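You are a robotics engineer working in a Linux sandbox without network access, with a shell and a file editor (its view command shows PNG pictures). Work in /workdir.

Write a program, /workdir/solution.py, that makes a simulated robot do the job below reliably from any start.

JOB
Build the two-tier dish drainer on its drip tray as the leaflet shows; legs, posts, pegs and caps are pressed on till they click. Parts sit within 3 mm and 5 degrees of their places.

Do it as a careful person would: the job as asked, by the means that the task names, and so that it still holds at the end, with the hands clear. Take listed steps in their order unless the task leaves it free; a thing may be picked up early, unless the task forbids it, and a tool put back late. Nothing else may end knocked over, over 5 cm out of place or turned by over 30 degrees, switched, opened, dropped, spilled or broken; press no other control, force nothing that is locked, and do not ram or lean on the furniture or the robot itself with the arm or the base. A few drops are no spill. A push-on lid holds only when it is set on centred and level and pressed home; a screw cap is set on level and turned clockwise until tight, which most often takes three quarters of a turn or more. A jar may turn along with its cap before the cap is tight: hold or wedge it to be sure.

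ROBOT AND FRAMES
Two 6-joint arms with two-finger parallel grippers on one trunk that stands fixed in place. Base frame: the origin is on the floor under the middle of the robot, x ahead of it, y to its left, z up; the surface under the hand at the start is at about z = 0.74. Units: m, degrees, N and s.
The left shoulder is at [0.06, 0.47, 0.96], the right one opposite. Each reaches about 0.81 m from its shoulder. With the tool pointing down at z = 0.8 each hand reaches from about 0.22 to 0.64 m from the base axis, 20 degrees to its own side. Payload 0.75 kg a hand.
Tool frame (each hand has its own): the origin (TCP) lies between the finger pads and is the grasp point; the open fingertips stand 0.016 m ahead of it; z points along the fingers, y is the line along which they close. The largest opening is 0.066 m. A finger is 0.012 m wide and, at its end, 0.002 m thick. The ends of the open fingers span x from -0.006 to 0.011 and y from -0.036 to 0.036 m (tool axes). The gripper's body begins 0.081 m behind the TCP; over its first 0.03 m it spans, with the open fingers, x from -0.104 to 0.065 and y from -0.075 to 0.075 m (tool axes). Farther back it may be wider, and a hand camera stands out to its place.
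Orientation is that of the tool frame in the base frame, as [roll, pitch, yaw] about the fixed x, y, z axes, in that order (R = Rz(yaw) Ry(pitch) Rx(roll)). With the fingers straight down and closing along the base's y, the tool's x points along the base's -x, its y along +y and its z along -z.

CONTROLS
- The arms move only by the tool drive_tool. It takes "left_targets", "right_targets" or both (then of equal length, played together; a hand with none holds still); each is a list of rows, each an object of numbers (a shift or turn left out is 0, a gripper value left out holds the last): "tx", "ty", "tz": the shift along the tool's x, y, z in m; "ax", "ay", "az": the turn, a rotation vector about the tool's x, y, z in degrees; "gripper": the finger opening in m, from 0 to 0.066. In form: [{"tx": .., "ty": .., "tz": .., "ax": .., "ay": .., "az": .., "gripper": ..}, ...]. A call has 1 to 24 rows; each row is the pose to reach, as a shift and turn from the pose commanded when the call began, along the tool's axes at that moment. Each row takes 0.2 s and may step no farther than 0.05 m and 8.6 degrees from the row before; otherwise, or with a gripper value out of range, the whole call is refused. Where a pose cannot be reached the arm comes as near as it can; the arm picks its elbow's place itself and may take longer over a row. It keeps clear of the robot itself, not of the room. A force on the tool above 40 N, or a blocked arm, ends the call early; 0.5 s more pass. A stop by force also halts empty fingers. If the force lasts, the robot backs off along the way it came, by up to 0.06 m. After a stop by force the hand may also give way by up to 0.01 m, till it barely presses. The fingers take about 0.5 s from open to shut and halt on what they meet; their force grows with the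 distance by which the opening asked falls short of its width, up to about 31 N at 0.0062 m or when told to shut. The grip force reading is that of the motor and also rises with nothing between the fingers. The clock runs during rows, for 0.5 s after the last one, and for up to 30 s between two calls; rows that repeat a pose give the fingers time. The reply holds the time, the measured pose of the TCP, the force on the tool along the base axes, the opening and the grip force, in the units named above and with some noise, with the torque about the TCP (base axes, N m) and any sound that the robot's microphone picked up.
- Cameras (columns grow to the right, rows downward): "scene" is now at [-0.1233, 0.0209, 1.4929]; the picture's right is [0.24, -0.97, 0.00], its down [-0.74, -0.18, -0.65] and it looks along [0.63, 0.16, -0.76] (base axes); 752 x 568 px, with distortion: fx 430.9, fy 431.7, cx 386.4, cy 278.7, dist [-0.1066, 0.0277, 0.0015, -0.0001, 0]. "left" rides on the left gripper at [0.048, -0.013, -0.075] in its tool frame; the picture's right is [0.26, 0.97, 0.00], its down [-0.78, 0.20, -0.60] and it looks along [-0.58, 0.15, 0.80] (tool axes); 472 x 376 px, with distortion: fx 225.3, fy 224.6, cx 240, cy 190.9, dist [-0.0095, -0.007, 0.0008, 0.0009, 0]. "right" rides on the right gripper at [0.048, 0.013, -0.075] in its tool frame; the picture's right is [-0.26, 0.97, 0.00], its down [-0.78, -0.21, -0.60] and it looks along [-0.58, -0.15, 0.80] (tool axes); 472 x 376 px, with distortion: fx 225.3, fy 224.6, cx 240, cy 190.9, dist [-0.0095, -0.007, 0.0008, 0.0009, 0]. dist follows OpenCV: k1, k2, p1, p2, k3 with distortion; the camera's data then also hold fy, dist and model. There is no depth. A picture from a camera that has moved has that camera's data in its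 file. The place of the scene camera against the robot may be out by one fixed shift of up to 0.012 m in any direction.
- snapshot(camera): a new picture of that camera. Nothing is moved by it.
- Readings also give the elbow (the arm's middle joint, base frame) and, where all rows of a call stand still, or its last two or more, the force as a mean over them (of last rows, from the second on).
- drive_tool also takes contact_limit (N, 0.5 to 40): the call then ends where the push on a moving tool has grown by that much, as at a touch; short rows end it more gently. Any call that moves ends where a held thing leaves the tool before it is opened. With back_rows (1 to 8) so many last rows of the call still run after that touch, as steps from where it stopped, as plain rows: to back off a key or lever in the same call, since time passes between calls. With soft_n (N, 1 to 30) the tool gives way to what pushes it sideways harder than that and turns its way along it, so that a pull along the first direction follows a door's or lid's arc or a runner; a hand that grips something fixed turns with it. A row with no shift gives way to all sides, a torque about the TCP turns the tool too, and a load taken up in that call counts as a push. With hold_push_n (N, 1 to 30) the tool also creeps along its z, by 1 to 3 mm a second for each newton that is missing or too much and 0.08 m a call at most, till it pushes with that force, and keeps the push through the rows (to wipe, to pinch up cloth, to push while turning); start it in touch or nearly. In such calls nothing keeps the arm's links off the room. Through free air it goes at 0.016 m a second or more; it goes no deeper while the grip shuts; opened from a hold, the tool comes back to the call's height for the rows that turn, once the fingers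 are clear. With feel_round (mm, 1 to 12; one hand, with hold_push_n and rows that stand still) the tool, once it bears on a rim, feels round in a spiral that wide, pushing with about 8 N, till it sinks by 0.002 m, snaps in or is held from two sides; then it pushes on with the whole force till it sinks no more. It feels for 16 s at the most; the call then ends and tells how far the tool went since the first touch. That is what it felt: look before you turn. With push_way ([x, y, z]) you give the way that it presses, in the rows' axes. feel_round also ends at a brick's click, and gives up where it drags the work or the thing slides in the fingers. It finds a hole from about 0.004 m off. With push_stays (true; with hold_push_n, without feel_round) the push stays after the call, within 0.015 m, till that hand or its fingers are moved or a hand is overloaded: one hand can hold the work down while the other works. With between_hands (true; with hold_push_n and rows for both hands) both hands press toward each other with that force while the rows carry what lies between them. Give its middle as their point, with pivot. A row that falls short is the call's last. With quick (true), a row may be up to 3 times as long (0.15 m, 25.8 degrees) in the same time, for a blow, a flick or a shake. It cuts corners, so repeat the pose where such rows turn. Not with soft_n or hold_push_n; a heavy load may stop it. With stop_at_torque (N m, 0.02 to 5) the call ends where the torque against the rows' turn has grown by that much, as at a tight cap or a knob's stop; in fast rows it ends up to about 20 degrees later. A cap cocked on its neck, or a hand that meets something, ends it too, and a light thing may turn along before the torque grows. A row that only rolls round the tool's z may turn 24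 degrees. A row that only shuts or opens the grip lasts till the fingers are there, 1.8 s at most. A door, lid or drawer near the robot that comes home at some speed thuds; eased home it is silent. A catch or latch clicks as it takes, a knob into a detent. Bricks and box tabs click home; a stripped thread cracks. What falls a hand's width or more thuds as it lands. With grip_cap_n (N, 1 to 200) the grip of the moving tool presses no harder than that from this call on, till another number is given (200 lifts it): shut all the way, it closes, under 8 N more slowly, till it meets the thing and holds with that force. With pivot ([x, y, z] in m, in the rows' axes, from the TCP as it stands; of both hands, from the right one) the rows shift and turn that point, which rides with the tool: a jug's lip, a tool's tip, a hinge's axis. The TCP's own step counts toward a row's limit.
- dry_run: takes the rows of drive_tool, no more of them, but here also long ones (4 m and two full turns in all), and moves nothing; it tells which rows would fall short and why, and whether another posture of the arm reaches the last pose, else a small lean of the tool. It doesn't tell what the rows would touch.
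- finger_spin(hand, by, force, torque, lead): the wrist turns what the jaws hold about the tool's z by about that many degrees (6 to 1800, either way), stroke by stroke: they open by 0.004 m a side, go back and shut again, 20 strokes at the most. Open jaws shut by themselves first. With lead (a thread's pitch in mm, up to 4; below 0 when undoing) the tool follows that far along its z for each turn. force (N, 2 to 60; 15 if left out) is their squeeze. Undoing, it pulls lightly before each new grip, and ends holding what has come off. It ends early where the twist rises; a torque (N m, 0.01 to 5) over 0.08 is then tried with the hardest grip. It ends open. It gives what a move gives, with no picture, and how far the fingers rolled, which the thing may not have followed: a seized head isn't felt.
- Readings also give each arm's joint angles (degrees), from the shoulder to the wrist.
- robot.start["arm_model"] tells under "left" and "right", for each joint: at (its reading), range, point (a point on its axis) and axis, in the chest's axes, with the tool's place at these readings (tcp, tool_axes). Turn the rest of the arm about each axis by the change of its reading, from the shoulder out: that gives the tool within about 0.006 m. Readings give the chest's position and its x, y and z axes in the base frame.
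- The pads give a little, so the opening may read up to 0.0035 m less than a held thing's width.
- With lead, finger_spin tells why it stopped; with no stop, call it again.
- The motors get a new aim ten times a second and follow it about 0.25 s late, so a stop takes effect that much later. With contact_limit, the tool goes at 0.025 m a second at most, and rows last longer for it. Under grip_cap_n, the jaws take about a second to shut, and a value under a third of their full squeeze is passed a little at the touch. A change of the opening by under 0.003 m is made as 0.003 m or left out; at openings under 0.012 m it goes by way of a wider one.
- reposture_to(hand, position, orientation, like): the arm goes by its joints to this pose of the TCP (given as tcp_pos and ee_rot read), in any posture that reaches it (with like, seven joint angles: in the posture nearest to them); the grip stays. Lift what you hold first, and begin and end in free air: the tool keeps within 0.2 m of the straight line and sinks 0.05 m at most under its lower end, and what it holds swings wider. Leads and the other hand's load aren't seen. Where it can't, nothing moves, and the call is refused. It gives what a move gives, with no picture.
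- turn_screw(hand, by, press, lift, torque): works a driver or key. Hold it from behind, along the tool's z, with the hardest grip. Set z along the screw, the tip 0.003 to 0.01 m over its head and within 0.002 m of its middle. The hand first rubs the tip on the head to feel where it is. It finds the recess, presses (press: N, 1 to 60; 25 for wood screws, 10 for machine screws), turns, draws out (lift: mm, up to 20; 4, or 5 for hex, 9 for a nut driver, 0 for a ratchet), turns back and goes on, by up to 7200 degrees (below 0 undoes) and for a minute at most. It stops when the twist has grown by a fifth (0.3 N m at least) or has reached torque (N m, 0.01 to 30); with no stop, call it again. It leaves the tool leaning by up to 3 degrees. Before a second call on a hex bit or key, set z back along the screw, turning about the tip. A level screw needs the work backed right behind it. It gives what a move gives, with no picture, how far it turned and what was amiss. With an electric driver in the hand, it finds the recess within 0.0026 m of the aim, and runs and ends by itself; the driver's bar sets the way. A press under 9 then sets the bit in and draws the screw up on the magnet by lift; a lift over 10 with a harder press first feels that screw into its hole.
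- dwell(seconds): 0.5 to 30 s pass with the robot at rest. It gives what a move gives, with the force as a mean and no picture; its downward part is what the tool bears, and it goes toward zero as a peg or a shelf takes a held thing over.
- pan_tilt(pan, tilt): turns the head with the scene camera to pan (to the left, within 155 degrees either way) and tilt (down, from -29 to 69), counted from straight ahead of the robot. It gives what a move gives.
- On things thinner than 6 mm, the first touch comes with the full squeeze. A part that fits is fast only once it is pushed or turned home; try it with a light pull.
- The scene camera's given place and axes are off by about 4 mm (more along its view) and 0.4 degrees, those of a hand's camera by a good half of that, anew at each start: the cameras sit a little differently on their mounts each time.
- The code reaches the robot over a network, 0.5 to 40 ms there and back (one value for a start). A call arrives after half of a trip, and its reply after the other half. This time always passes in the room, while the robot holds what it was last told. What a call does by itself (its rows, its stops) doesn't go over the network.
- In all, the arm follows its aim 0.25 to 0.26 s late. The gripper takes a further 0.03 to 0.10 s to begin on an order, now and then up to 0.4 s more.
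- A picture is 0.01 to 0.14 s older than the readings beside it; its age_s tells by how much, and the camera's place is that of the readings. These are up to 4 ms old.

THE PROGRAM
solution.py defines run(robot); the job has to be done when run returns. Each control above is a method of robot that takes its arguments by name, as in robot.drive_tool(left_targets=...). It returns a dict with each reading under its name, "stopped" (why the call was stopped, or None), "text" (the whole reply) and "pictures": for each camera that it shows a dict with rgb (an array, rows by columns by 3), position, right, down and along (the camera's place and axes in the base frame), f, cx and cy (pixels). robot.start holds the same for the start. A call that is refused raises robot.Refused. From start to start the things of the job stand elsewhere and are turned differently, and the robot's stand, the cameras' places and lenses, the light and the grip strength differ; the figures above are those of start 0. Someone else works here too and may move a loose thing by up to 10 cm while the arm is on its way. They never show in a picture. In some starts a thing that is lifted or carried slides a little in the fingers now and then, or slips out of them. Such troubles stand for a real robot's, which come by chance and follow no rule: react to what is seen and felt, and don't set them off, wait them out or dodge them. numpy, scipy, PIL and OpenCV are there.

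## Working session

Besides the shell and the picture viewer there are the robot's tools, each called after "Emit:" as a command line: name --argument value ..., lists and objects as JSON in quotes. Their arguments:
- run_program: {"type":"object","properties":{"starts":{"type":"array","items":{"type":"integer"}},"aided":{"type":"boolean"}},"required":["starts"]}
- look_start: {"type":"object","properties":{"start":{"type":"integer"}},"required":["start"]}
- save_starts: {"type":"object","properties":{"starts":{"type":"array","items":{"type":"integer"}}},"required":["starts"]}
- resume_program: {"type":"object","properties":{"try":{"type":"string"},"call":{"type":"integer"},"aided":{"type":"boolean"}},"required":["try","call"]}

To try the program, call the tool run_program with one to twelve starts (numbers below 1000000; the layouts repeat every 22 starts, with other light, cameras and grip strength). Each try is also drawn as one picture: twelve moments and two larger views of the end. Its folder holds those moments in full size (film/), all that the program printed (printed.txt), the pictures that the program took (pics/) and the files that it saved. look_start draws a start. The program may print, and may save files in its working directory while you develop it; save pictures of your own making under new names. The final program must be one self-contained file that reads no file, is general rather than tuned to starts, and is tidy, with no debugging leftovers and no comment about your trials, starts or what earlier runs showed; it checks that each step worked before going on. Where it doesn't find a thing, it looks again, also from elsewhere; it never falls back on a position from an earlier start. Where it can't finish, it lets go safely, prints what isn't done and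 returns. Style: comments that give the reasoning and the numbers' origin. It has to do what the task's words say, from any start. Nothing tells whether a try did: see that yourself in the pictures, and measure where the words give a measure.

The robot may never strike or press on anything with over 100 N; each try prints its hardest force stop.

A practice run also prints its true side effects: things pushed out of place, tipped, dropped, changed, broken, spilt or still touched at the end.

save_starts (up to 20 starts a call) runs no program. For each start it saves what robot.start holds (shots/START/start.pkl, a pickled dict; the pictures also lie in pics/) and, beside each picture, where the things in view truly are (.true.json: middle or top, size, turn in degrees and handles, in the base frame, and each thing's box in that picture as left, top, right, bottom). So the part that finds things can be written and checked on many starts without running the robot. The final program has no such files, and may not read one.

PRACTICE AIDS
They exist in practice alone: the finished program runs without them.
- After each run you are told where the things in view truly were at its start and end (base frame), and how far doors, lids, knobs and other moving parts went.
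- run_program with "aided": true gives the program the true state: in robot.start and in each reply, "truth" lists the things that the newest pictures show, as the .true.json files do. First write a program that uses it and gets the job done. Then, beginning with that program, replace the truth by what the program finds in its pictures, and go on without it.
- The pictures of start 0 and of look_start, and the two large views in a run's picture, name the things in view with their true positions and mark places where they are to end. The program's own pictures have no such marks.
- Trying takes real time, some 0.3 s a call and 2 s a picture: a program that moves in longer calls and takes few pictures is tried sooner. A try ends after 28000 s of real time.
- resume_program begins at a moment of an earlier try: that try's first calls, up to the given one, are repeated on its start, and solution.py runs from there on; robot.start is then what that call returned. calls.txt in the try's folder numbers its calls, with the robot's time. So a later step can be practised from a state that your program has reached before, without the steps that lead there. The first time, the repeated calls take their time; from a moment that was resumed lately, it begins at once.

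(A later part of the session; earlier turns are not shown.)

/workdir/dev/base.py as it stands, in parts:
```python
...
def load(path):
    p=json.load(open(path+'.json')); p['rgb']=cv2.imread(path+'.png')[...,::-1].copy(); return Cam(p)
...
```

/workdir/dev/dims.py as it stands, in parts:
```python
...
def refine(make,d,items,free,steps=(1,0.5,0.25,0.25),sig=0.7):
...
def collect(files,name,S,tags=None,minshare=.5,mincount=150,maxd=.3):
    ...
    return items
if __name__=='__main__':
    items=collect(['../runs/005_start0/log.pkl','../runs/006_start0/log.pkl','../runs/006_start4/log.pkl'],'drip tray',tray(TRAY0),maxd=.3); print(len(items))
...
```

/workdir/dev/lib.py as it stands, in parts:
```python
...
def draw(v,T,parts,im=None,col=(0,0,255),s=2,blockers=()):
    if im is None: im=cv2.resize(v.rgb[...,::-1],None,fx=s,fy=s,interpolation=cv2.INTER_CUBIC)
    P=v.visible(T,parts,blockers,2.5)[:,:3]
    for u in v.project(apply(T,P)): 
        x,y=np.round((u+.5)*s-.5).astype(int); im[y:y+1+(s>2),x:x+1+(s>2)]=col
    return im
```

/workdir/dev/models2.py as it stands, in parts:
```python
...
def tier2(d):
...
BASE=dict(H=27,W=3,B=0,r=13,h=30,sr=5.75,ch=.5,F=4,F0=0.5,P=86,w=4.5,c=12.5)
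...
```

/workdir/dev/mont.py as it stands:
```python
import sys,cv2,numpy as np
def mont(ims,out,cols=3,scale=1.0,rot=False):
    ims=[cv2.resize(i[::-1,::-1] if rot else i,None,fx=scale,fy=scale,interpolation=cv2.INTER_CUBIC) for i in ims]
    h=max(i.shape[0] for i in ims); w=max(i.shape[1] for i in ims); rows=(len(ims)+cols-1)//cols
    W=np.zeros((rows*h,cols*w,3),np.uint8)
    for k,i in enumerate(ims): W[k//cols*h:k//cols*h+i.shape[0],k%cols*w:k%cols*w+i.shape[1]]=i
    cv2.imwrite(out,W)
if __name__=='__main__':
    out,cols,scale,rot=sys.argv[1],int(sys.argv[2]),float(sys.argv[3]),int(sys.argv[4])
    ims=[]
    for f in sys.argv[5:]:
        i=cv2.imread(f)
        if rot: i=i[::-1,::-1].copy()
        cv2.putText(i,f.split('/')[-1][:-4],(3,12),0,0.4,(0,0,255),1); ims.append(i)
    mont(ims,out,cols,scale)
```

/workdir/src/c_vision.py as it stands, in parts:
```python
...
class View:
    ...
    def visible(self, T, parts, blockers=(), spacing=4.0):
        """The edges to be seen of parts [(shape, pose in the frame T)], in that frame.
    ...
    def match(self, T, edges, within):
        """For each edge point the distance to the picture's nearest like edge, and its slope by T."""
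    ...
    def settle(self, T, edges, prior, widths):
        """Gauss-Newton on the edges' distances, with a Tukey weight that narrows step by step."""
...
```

Emit:
run_program --starts '[4,20]' --aided true

```text
start 4: the program ran to its end; ended at 202 s after 115 calls; force stops 0; side effects: none; picture: runs/009_start4/film.png
truly, at the start (base frame, m): drip tray middle [0.491, 0.034, 0.751], turned -91.0 degrees; cutlery cup middle [0.52, -0.505, 0.783], turned -85.0 degrees; plate tier middle [0.349, 0.346, 0.761], turned -89.0 degrees; glass tier middle [0.44, -0.302, 0.761], turned -90.0 degrees; short leg middle [0.332, 0.162, 0.75], turned 52.0 degrees; long post middle [0.495, 0.428, 0.801], turned -59.0 degrees; corner cap middle [0.637, -0.041, 0.751], turned 50.0 degrees; short leg middle [0.264, 0.112, 0.75], turned -101.0 degrees; long post middle [0.525, 0.379, 0.801], turned -59.0 degrees; corner cap middle [0.309, 0.036, 0.751], turned -60.0 degrees; short leg middle [0.354, -0.15, 0.75], turned 174.0 degrees; long post middle [0.555, 0.329, 0.801], turned -59.0 degrees; corner cap middle [0.368, -0.029, 0.751], turned -168.0 degrees; short leg middle [0.295, -0.075, 0.75], turned 16.0 degrees; long post middle [0.585, 0.279, 0.801], turned -59.0 degrees; corner cap middle [0.33, -0.194, 0.751], turned -148.0 degrees
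truly, at the end (base frame, m): drip tray middle [0.491, 0.034, 0.751], turned -91.0 degrees; cutlery cup middle [0.52, -0.505, 0.783], turned -85.0 degrees; plate tier middle [0.349, 0.346, 0.761], turned -89.0 degrees; glass tier middle [0.44, -0.302, 0.761], turned -90.0 degrees; short leg middle [0.332, 0.162, 0.75], turned 52.0 degrees; long post middle [0.495, 0.428, 0.801], turned -59.0 degrees; corner cap middle [0.637, -0.041, 0.751], turned 50.0 degrees; short leg middle [0.264, 0.112, 0.75], turned -101.0 degrees; long post middle [0.525, 0.379, 0.801], turned -59.0 degrees; corner cap middle [0.309, 0.036, 0.751], turned -60.0 degrees; short leg middle [0.354, -0.15, 0.75], turned 174.0 degrees; long post middle [0.555, 0.329, 0.801], turned -59.0 degrees; corner cap middle [0.368, -0.029, 0.751], turned -168.0 degrees; short leg middle [0.295, -0.075, 0.75], turned 16.0 degrees; long post middle [0.585, 0.279, 0.801], turned -59.0 degrees; corner cap middle [0.33, -0.194, 0.751], turned -148.0 degrees
48

start 20: the program crashed; ended at 8 s after 3 calls; force stops 0; side effects: none; picture: runs/009_start20/film.png
truly, at the start (base frame, m): drip tray middle [0.49, 0.02, 0.751], turned -90.0 degrees; cutlery cup middle [0.653, -0.298, 0.783], turned -43.0 degrees; plate tier middle [0.439, 0.349, 0.761], turned -90.0 degrees; glass tier middle [0.455, -0.403, 0.761], turned -89.0 degrees; short leg middle [0.297, -0.124, 0.75], turned 34.0 degrees; long post middle [0.609, 0.44, 0.801], turned -93.0 degrees; corner cap middle [0.332, -0.309, 0.751], turned 125.0 degrees; short leg middle [0.301, -0.025, 0.75], turned 145.0 degrees; long post middle [0.606, 0.382, 0.801], turned -93.0 degrees; corner cap middle [0.617, 0.038, 0.751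], turned -4.0 degrees; short leg middle [0.291, 0.201, 0.75], turned 94.0 degrees; long post middle [0.603, 0.325, 0.801], turned -93.0 degrees; corner cap middle [0.3, 0.029, 0.751], turned 137.0 degrees; short leg middle [0.377, -0.072, 0.75], turned 82.0 degrees; long post middle [0.6, 0.267, 0.801], turned -93.0 degrees; corner cap middle [0.368, 0.047, 0.751], turned 151.0 degrees
truly, at the end (base frame, m): drip tray middle [0.49, 0.02, 0.751], turned -90.0 degrees; cutlery cup middle [0.653, -0.298, 0.783], turned -43.0 degrees; plate tier middle [0.439, 0.349, 0.761], turned -90.0 degrees; glass tier middle [0.455, -0.403, 0.761], turned -89.0 degrees; short leg middle [0.297, -0.124, 0.75], turned 34.0 degrees; long post middle [0.609, 0.44, 0.801], turned -93.0 degrees; corner cap middle [0.332, -0.309, 0.751], turned 125.0 degrees; short leg middle [0.301, -0.025, 0.75], turned 145.0 degrees; long post middle [0.606, 0.382, 0.801], turned -93.0 degrees; corner cap middle [0.617, 0.038, 0.751], turned -4.0 degrees; short leg middle [0.291, 0.201, 0.75], turned 94.0 degrees; long post middle [0.603, 0.325, 0.801], turned -93.0 degrees; corner cap middle [0.3, 0.029, 0.751], turned 137.0 degrees; short leg middle [0.377, -0.072, 0.75], turned 82.0 degrees; long post middle [0.6, 0.267, 0.801], turned -93.0 degrees; corner cap middle [0.368, 0.047, 0.751], turned 151.0 degrees
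Traceback (most recent call last):
  File "solution.py", line 16, in run
    ('right','glass',get('glass tier')[0],.16),('right','cap',near('right',get('corner cap')),.125),('right','cup',get('cutlery cup')[0],.2),('right','peg',near('right',pegs),.14)]
                                                                                                                                                            ~~~~^^^^^^^^^^^^^^
  File "solution.py", line 14, in <lambda>
    near=lambda h,L:min(L,key=lambda p:np.hypot(p[0]-.06,p[1]-.47*SIDE[h]))
                    ~~~^^^^^^^^^^^^^^^^^^^^^^^^^^^^^^^^^^^^^^^^^^^^^^^^^^^^
ValueError: min() iterable argument is empty
```

```bash
cd /workdir/dev; python -c "
from models2 import *
L=pickle.load(open('../runs/009_start4/log.pkl','rb')); ims=[]
for i,l in enumerate(L):
    if l['cam']=='scene': continue
    im=l['pic']['rgb'][::-1,::-1,::-1][130:].copy(); cv2.putText(im,'%d %s'%(i,l['tag']),(3,20),0,.7,(0,0,255),2); ims.append(im)
mont(ims,'/tmp/m.png',6,.66)
"; ls ../runs/009_start20/pics; python mont.py /tmp/m2.png 2 1 0 ../runs/009_start20/pics/003_scene.png ../runs/009_start4/pics/003_scene.png
```

```text
000_left.json
000_left.png
000_right.json
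000_right.png
000_scene.json
000_scene.png
004_scene.json
004_scene.png[ WARN:0@0.010] global loadsave.cpp:275 findDecoder imread_('../runs/009_start20/pics/003_scene.png'): can't open/read file: check file path/integrity
[ WARN:0@0.010] global loadsave.cpp:275 findDecoder imread_('../runs/009_start4/pics/003_scene.png'): can't open/read file: check file path/integrity
Traceback (most recent call last):
  File "/workdir/dev/mont.py", line 15, in <module>
    mont(ims,out,cols,scale)
    ~~~~^^^^^^^^^^^^^^^^^^^^
  File "/workdir/dev/mont.py", line 3, in mont
    ims=[cv2.resize(i[::-1,::-1] if rot else i,None,fx=scale,fy=scale,interpolation=cv2.INTER_CUBIC) for i in ims]
         ~~~~~~~~~~^^^^^^^^^^^^^^^^^^^^^^^^^^^^^^^^^^^^^^^^^^^^^^^^^^^^^^^^^^^^^^^^^^^^^^^^^^^^^^^^^
cv2.error: OpenCV(4.12.0) /io/opencv/modules/imgproc/src/resize.cpp:4208: error: (-215:Assertion failed) !ssize.empty() in function 'resize'
```

View /tmp/m.png

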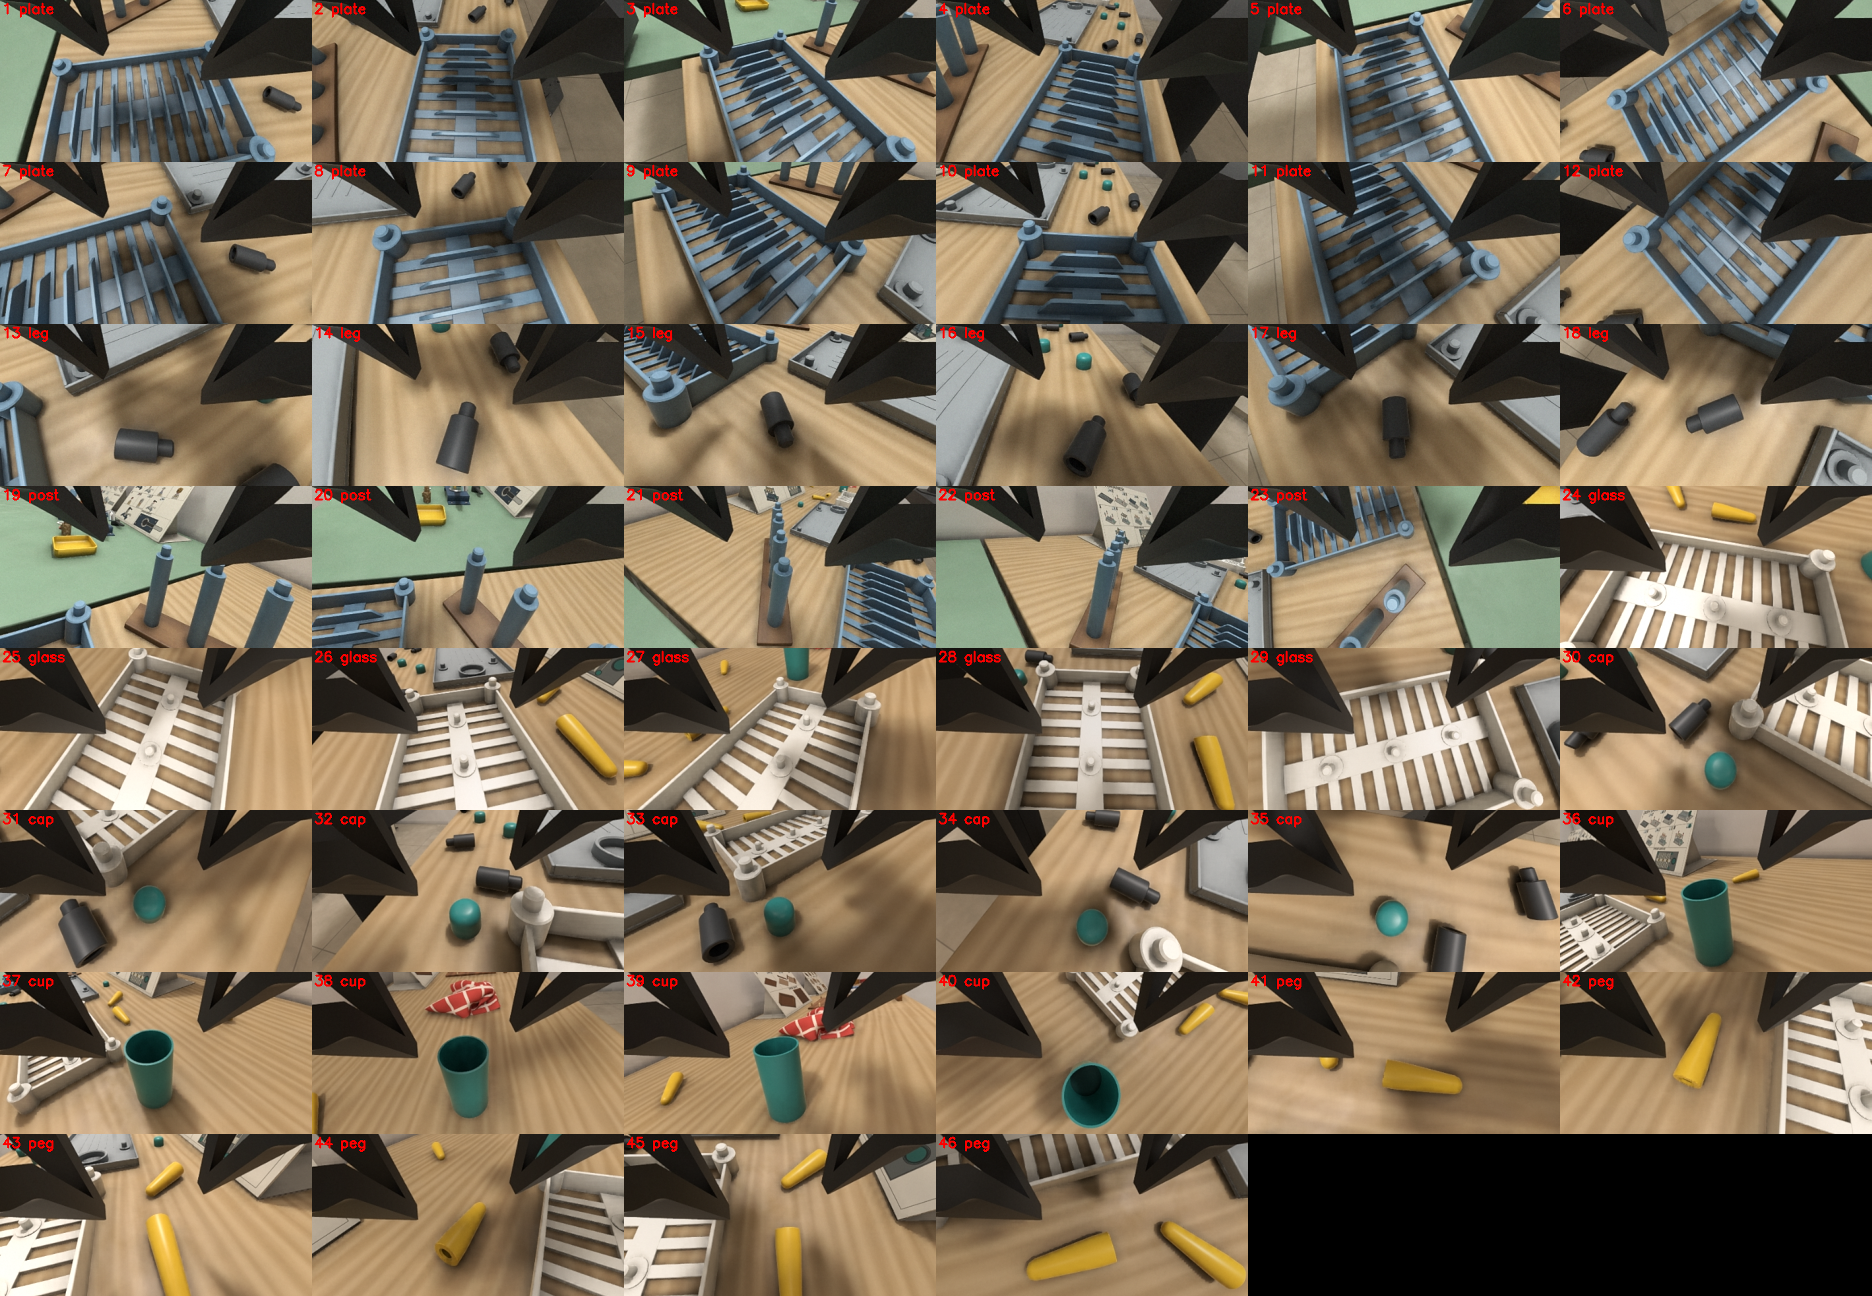

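View /tmp/m2.png

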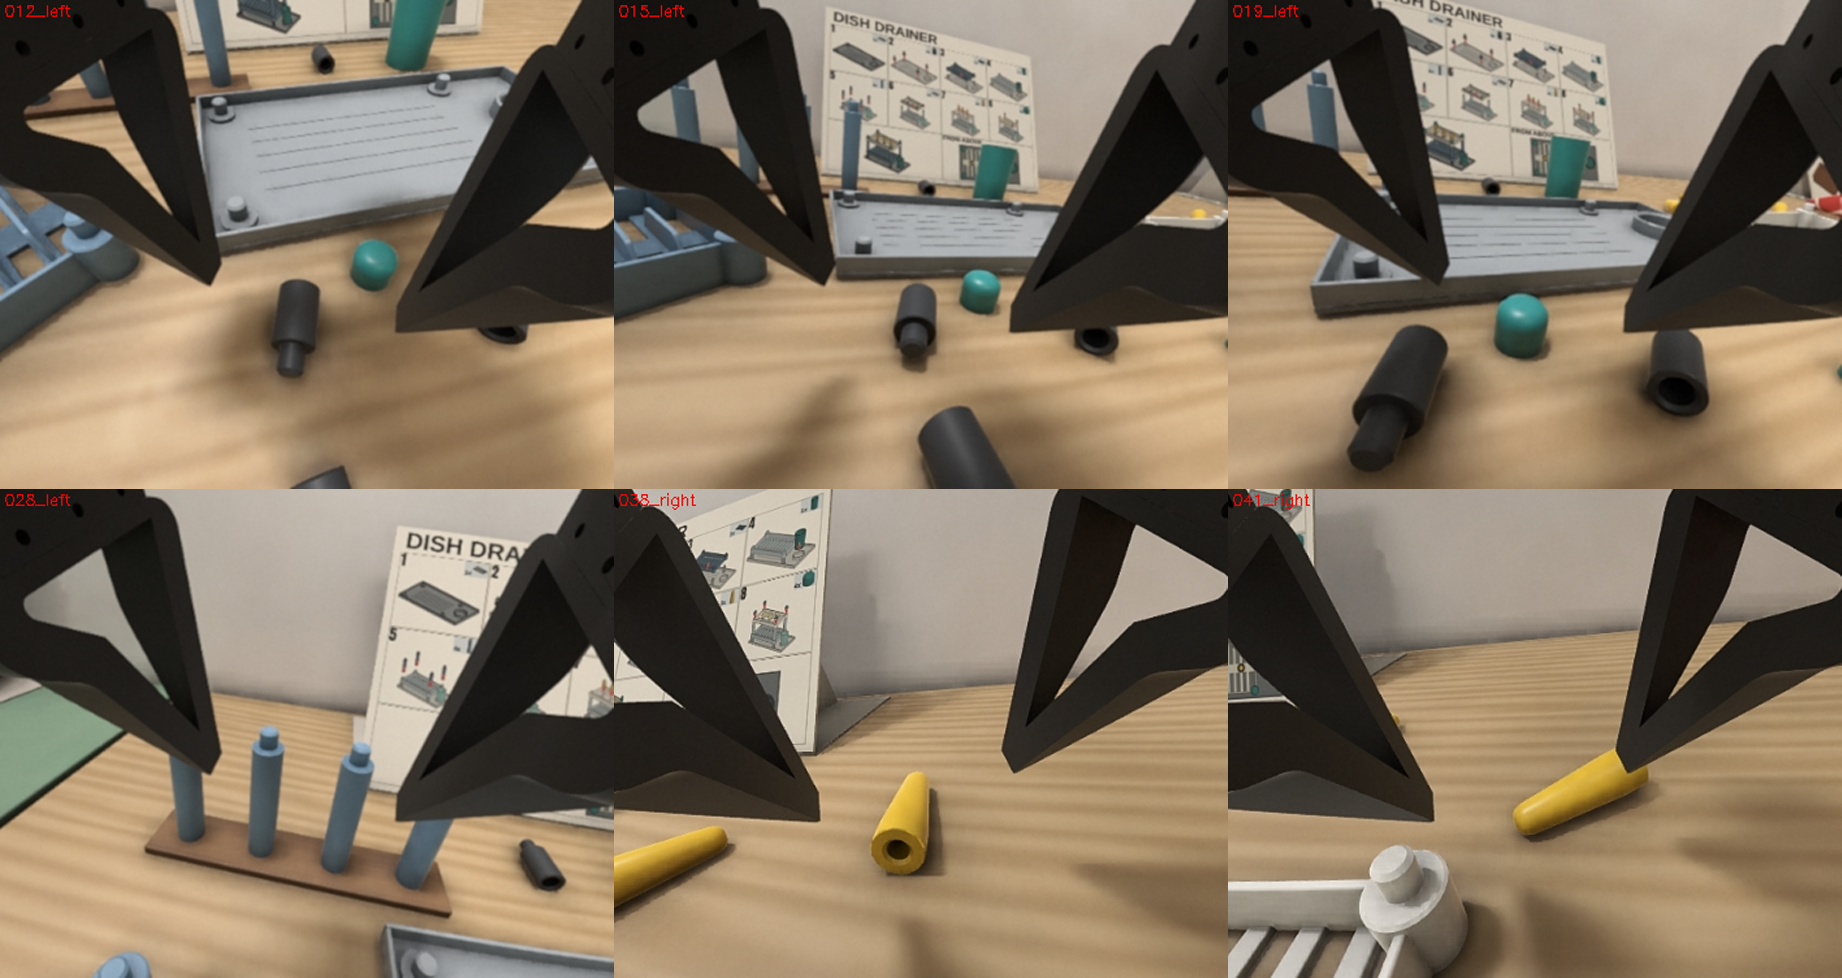

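```bash
cd /workdir/dev; cat > t5.py <<'EOF'
from models2 import *
np.seterr(all='ignore')
B=dict(BASE,F=6,F0=3,c=12,ch=.6)
F='../runs/009_start4/log.pkl'; ims=[]
for name,D,tag in (('plate tier',dict(B,rt=1.5,rh=30,r0=46,r1=36,r2=6),'plate'),('glass tier',dict(B,px=65,fr=11,fh=7,pr=4,ph=16),'glass')):
    items=collect([F],name,tier2(D),tags=[tag],maxd=.4,minshare=.3,mincount=200); print(name,len(items))
    items=items[::2] if tag=='plate' else items
    d=refine(tier2,D,items,[k for k in D if k not in ('r','h','W','ch','B')],steps=(1,.5,.5,.25))
    print([round(float(v.fit([(tier2(d),np.eye(4))],T,sp).share),2) for v,T,sp in items])
    ims+=[draw(v,T,[(tier2(d),np.eye(4))],s=3)[:700,200:1150] for v,T,sp in items[3:5]]
mont(ims,'/tmp/m.png',2,1,True)
EOF
python t5.py
```

```text
plate tier 12
0.684 {'H': 27, 'W': 3, 'B': 0, 'r': 13, 'h': 30, 'sr': 5.75, 'ch': 0.6, 'F': 6, 'F0': 2, 'P': 86, 'w': 4.5, 'c': 14, 'rt': 1.5, 'rh': 23, 'r0': 37, 'r1': 30, 'r2': 6}
0.715 {'H': 27, 'W': 3, 'B': 0, 'r': 13, 'h': 30, 'sr': 3.75, 'ch': 0.6, 'F': 6, 'F0': 1.5, 'P': 86, 'w': 4.5, 'c': 14, 'rt': 1.5, 'rh': 23, 'r0': 36.5, 'r1': 30, 'r2': 6.5}
0.708 {'H': 27, 'W': 3, 'B': 0, 'r': 13, 'h': 30, 'sr': 3.75, 'ch': 0.6, 'F': 6, 'F0': 1.5, 'P': 86, 'w': 4.5, 'c': 14, 'rt': 1.5, 'rh': 23, 'r0': 36.5, 'r1': 29.5, 'r2': 6.5}
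0.718 {'H': 27.25, 'W': 3, 'B': 0, 'r': 13, 'h': 30, 'sr': 4.0, 'ch': 0.6, 'F': 5.75, 'F0': 1.5, 'P': 86, 'w': 4.5, 'c': 13.75, 'rt': 1.5, 'rh': 23, 'r0': 36.5, 'r1': 29.5, 'r2': 6.75}
[0.73, 0.76, 0.73, 0.73, 0.76, 0.69]
glass tier 6
0.681 {'H': 27, 'W': 3, 'B': 0, 'r': 13, 'h': 30, 'sr': 5.75, 'ch': 0.6, 'F': 5, 'F0': 5, 'P': 86, 'w': 4.5, 'c': 12, 'px': 65, 'fr': 11, 'fh': 7, 'pr': 4, 'ph': 16}
0.751 {'H': 27.5, 'W': 3, 'B': 0, 'r': 13, 'h': 30, 'sr': 5.75, 'ch': 0.6, 'F': 5, 'F0': 5, 'P': 86, 'w': 4.5, 'c': 12.5, 'px': 64.5, 'fr': 11, 'fh': 7, 'pr': 4, 'ph': 17.0}
0.775 {'H': 28.0, 'W': 3, 'B': 0, 'r': 13, 'h': 30, 'sr': 5.75, 'ch': 0.6, 'F': 5, 'F0': 5, 'P': 86, 'w': 4.5, 'c': 12.5, 'px': 64.5, 'fr': 11, 'fh': 7, 'pr': 4.5, 'ph': 17.0}
0.847 {'H': 28.0, 'W': 3, 'B': 0, 'r': 13, 'h': 30, 'sr': 5.75, 'ch': 0.6, 'F': 5, 'F0': 5, 'P': 86, 'w': 4.75, 'c': 12.75, 'px': 64.75, 'fr': 11, 'fh': 7, 'pr': 4.25, 'ph': 17.0}
[0.87, 0.85, 0.89, 0.85, 0.86, 0.86]
```

View /tmp/m.png

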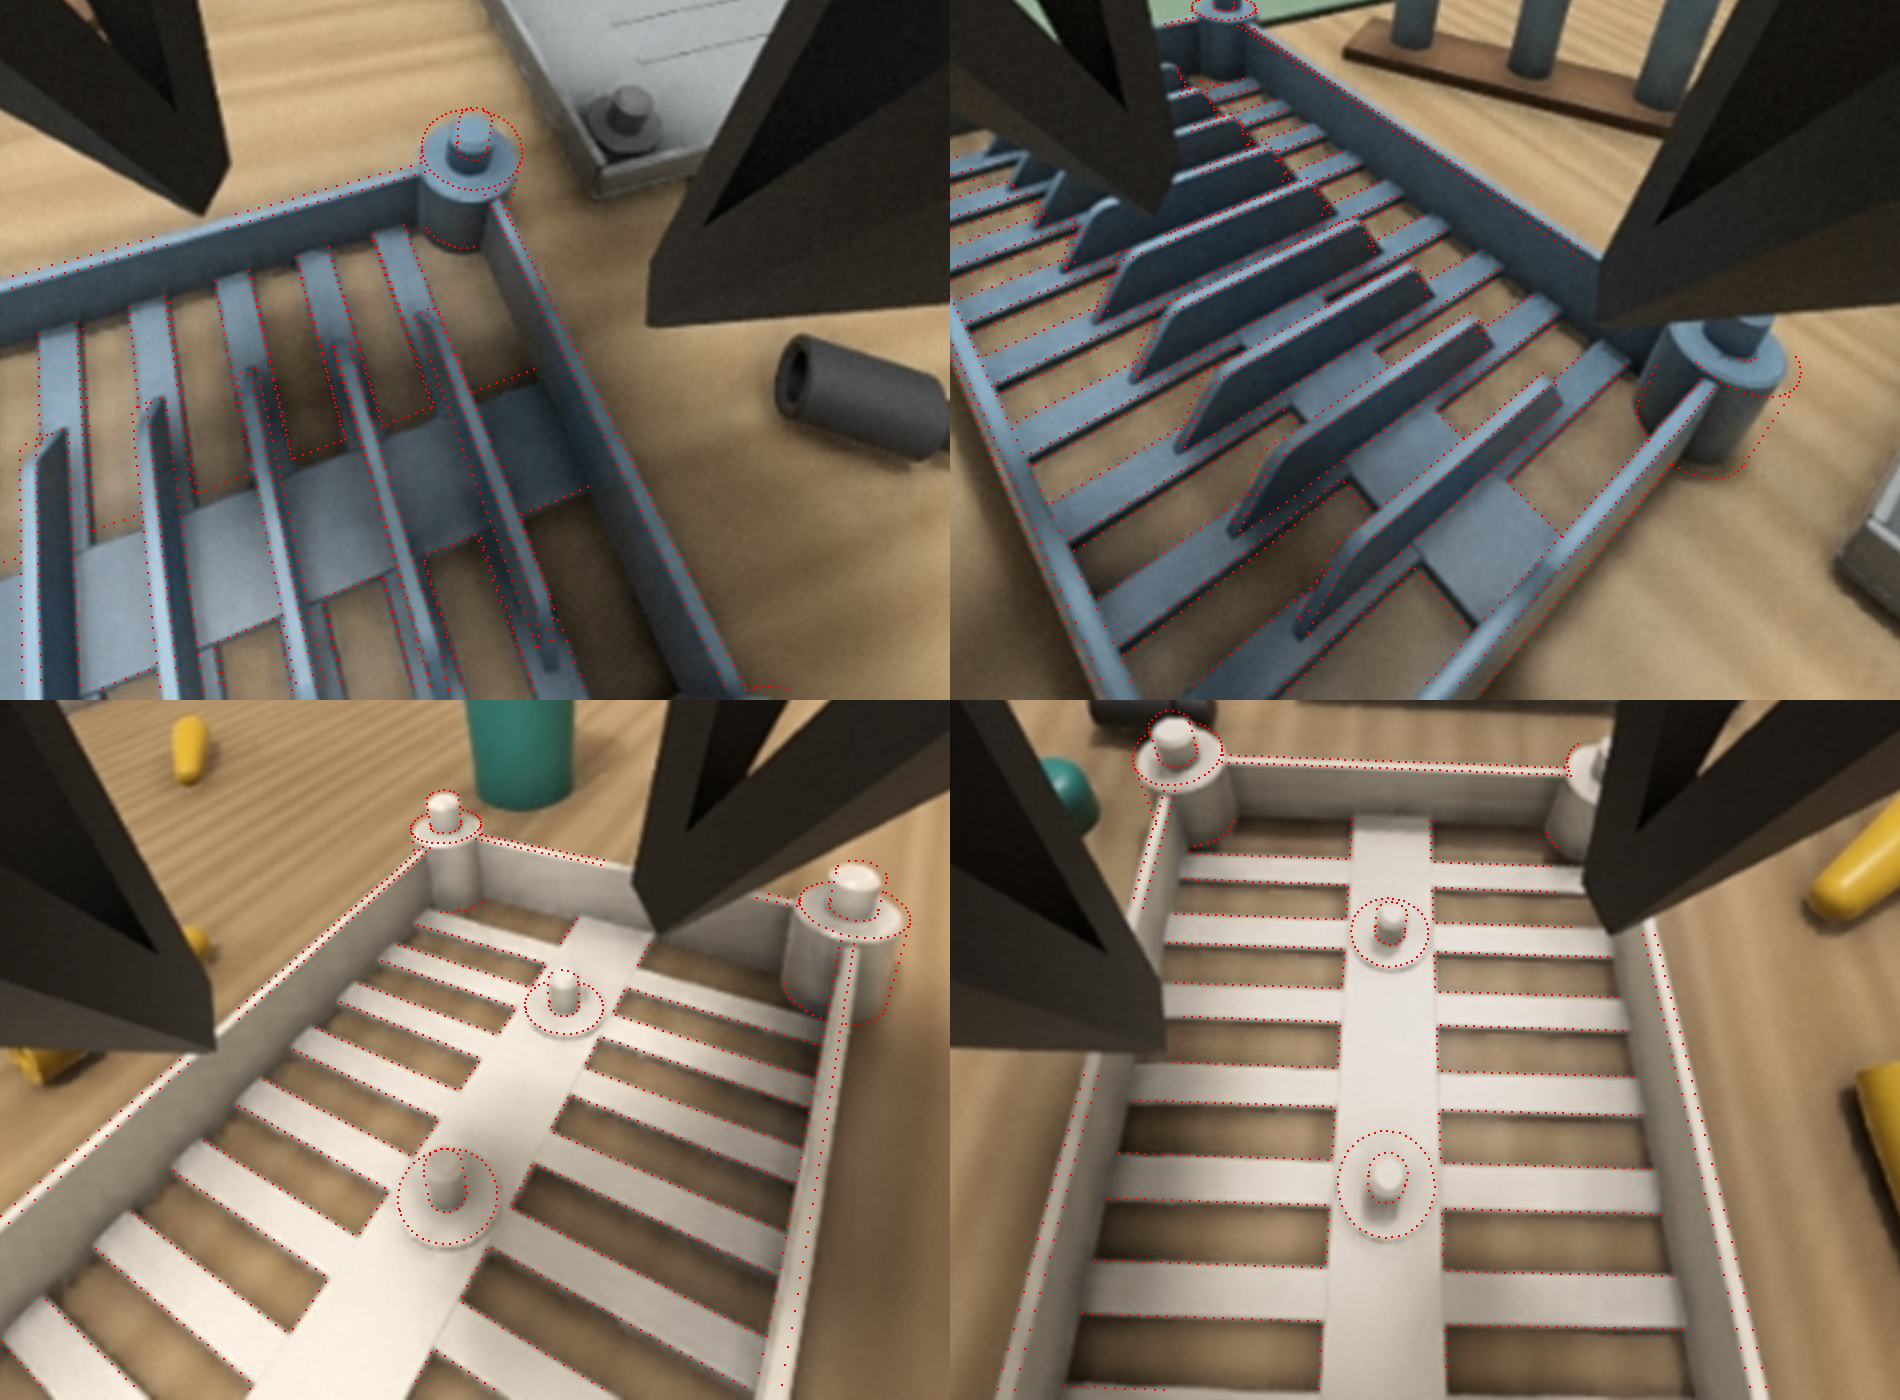

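```bash
cd /workdir/dev; cat >> dims.py <<'EOF'
def joint(make,d,items,free,steps=(1,0.5,0.25),sig=0.7,spacing=4.0):
    def score(d,keep=False):
        S=[(make(d),np.eye(4))]; tot=[]
        for it in items:
            v,T,sp=it[:3]; P=v.visible(T,S,(),spacing)
            if len(P)<8: continue
            T2,_,_=v.settle(T,P,(it[3] if len(it)>3 else T,np.linalg.inv(sp)),(2.5,2,2))
            tot.append(np.exp(-.5*(v.match(T2,P,4)[0]/sig)**2).mean())
            if keep: it[1]=T2
        return np.mean(tot)
    for st in steps:
        for k in free:
            score(d,True); b=score(d)
            for sg in (1,-1):
                while True:
                    e=dict(d); e[k]=round(e[k]+sg*st,3); s=score(e)
                    if s>b+3e-4: b,d=s,e
                    else: break
        print(round(b,3),d,flush=True)
    return d
EOF
sed -i "s/^if __name__=='__main__':/if 0:/" dims.py
sed -i "s/F=6,F0=3,c=12,ch=.6/F=4,F0=0,c=12.5,ch=.8,sr=6/; s/rh=30,r0=46,r1=36,r2=6/rh=22,r0=36,r1=30,r2=4/; s/fh=7,pr=4,ph=16/fh=5.5,pr=4,ph=15.5/; s/d=refine(tier2/d=joint(tier2/; s/steps=(1,.5,.5,.25)/steps=(.5,.25)/; s/not in ('r','h','W','ch','B')/not in ('r','F0','B')/" t5.py; time python t5.py
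```

```text
plate tier 12
0.72 {'H': 26.5, 'W': 3, 'B': 0, 'r': 13, 'h': 27.0, 'sr': 5.0, 'ch': 0.8, 'F': 4.5, 'F0': 0, 'P': 86, 'w': 4.5, 'c': 13.5, 'rt': 1.5, 'rh': 22, 'r0': 37.5, 'r1': 30, 'r2': 4}
0.723 {'H': 26.25, 'W': 3, 'B': 0, 'r': 13, 'h': 27.0, 'sr': 4.75, 'ch': 0.8, 'F': 4.5, 'F0': 0, 'P': 86, 'w': 4.5, 'c': 13.75, 'rt': 1.5, 'rh': 21.75, 'r0': 37.25, 'r1': 30, 'r2': 4}
[0.74, 0.76, 0.73, 0.73, 0.75, 0.7]
glass tier 6
0.689 {'H': 27.5, 'W': 3, 'B': 0, 'r': 13, 'h': 26.5, 'sr': 6, 'ch': 2.3, 'F': 4, 'F0': 0, 'P': 86, 'w': 5.0, 'c': 12.5, 'px': 65, 'fr': 11, 'fh': 6.0, 'pr': 4.5, 'ph': 15.5}
0.727 {'H': 27.5, 'W': 3.25, 'B': 0, 'r': 13, 'h': 26.5, 'sr': 5.75, 'ch': 2.3, 'F': 4, 'F0': 0, 'P': 86, 'w': 4.75, 'c': 12.75, 'px': 65, 'fr': 11, 'fh': 6.0, 'pr': 4.25, 'ph': 15.5}
[0.74, 0.75, 0.82, 0.69, 0.78, 0.72]
real	0m52.442s
user	0m54.172s
sys	0m0.452s
```

View /tmp/m.png

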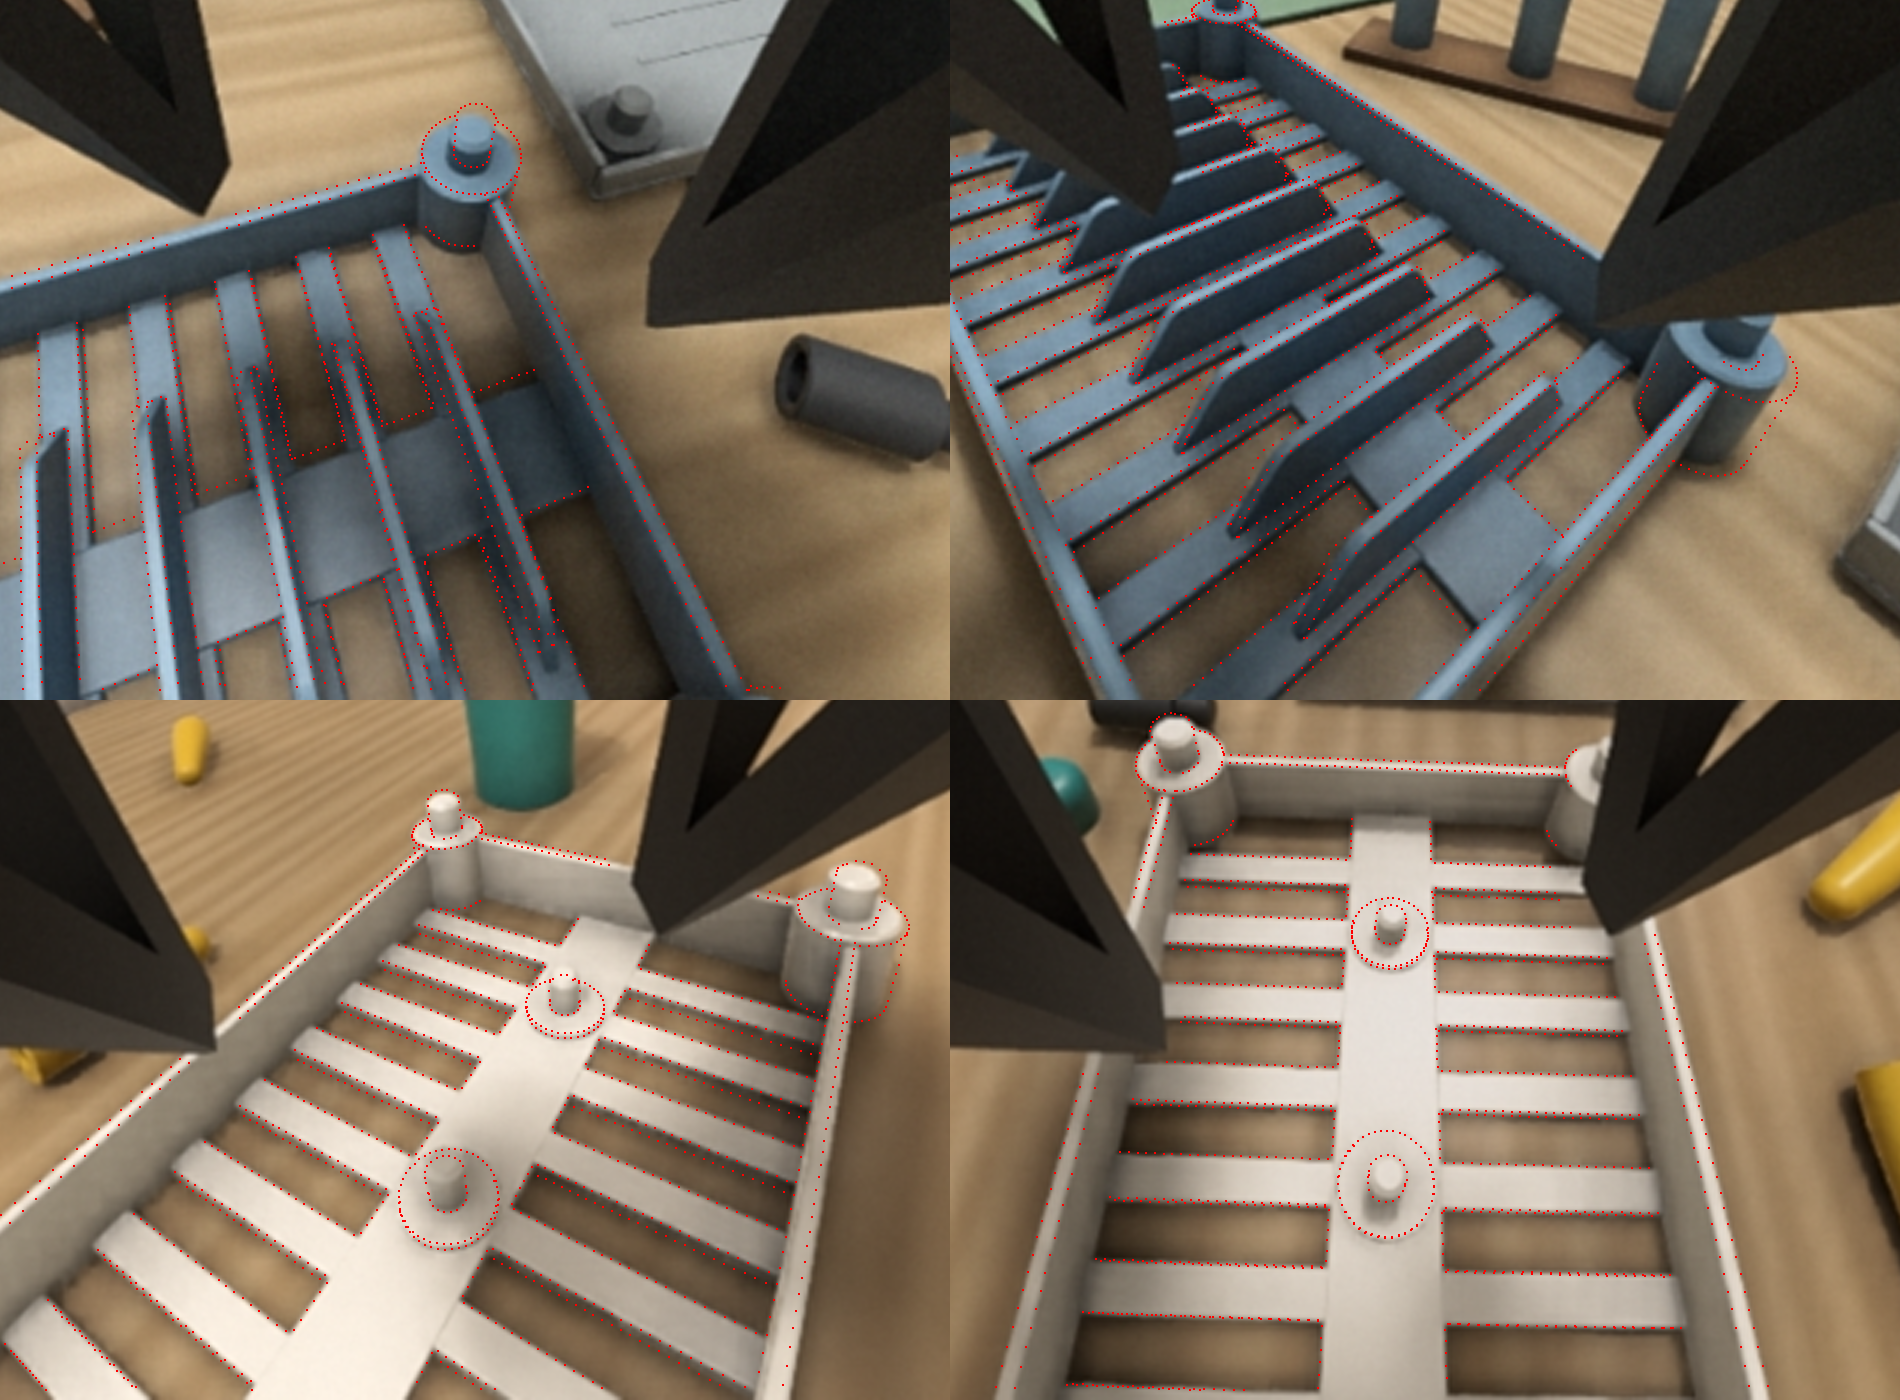

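```bash
cd /workdir/dev; sed -i "s/F=4,F0=0,c=12.5,ch=.8,sr=6/F=4,F0=1,c=13,ch=.8,sr=6,P=88,w=4.75/; s/px=65/px=66/; s/not in ('r','F0','B')/not in ('r','B')/; s/r0=36,r1=30/r0=38,r1=30/" t5.py; time python t5.py
```

```text
plate tier 12
0.719 {'H': 26.5, 'W': 3, 'B': 0, 'r': 13, 'h': 29.5, 'sr': 6, 'ch': 1.3, 'F': 4.5, 'F0': 0.0, 'P': 88, 'w': 4.75, 'c': 12.5, 'rt': 1.5, 'rh': 22, 'r0': 39.0, 'r1': 29.0, 'r2': 4.5}
0.723 {'H': 26.25, 'W': 3, 'B': 0, 'r': 13, 'h': 29.5, 'sr': 6, 'ch': 1.3, 'F': 4.25, 'F0': 0.0, 'P': 88, 'w': 4.5, 'c': 12.75, 'rt': 1.5, 'rh': 22, 'r0': 39.0, 'r1': 28.75, 'r2': 4.5}
[0.76, 0.75, 0.75, 0.72, 0.71, 0.73]
glass tier 6
0.833 {'H': 26.0, 'W': 3, 'B': 0, 'r': 13, 'h': 30, 'sr': 6, 'ch': 0.8, 'F': 4, 'F0': 4.0, 'P': 88, 'w': 4.75, 'c': 13, 'px': 66, 'fr': 11, 'fh': 5.5, 'pr': 4.5, 'ph': 16.0}
0.837 {'H': 26.25, 'W': 3, 'B': 0, 'r': 13, 'h': 29.75, 'sr': 5.75, 'ch': 0.8, 'F': 4, 'F0': 4.0, 'P': 88, 'w': 4.75, 'c': 13, 'px': 66.25, 'fr': 11.25, 'fh': 5.75, 'pr': 4.5, 'ph': 16.0}
[0.84, 0.86, 0.86, 0.81, 0.86, 0.87]
real	0m52.884s
user	0m53.949s
sys	0m0.491s
```

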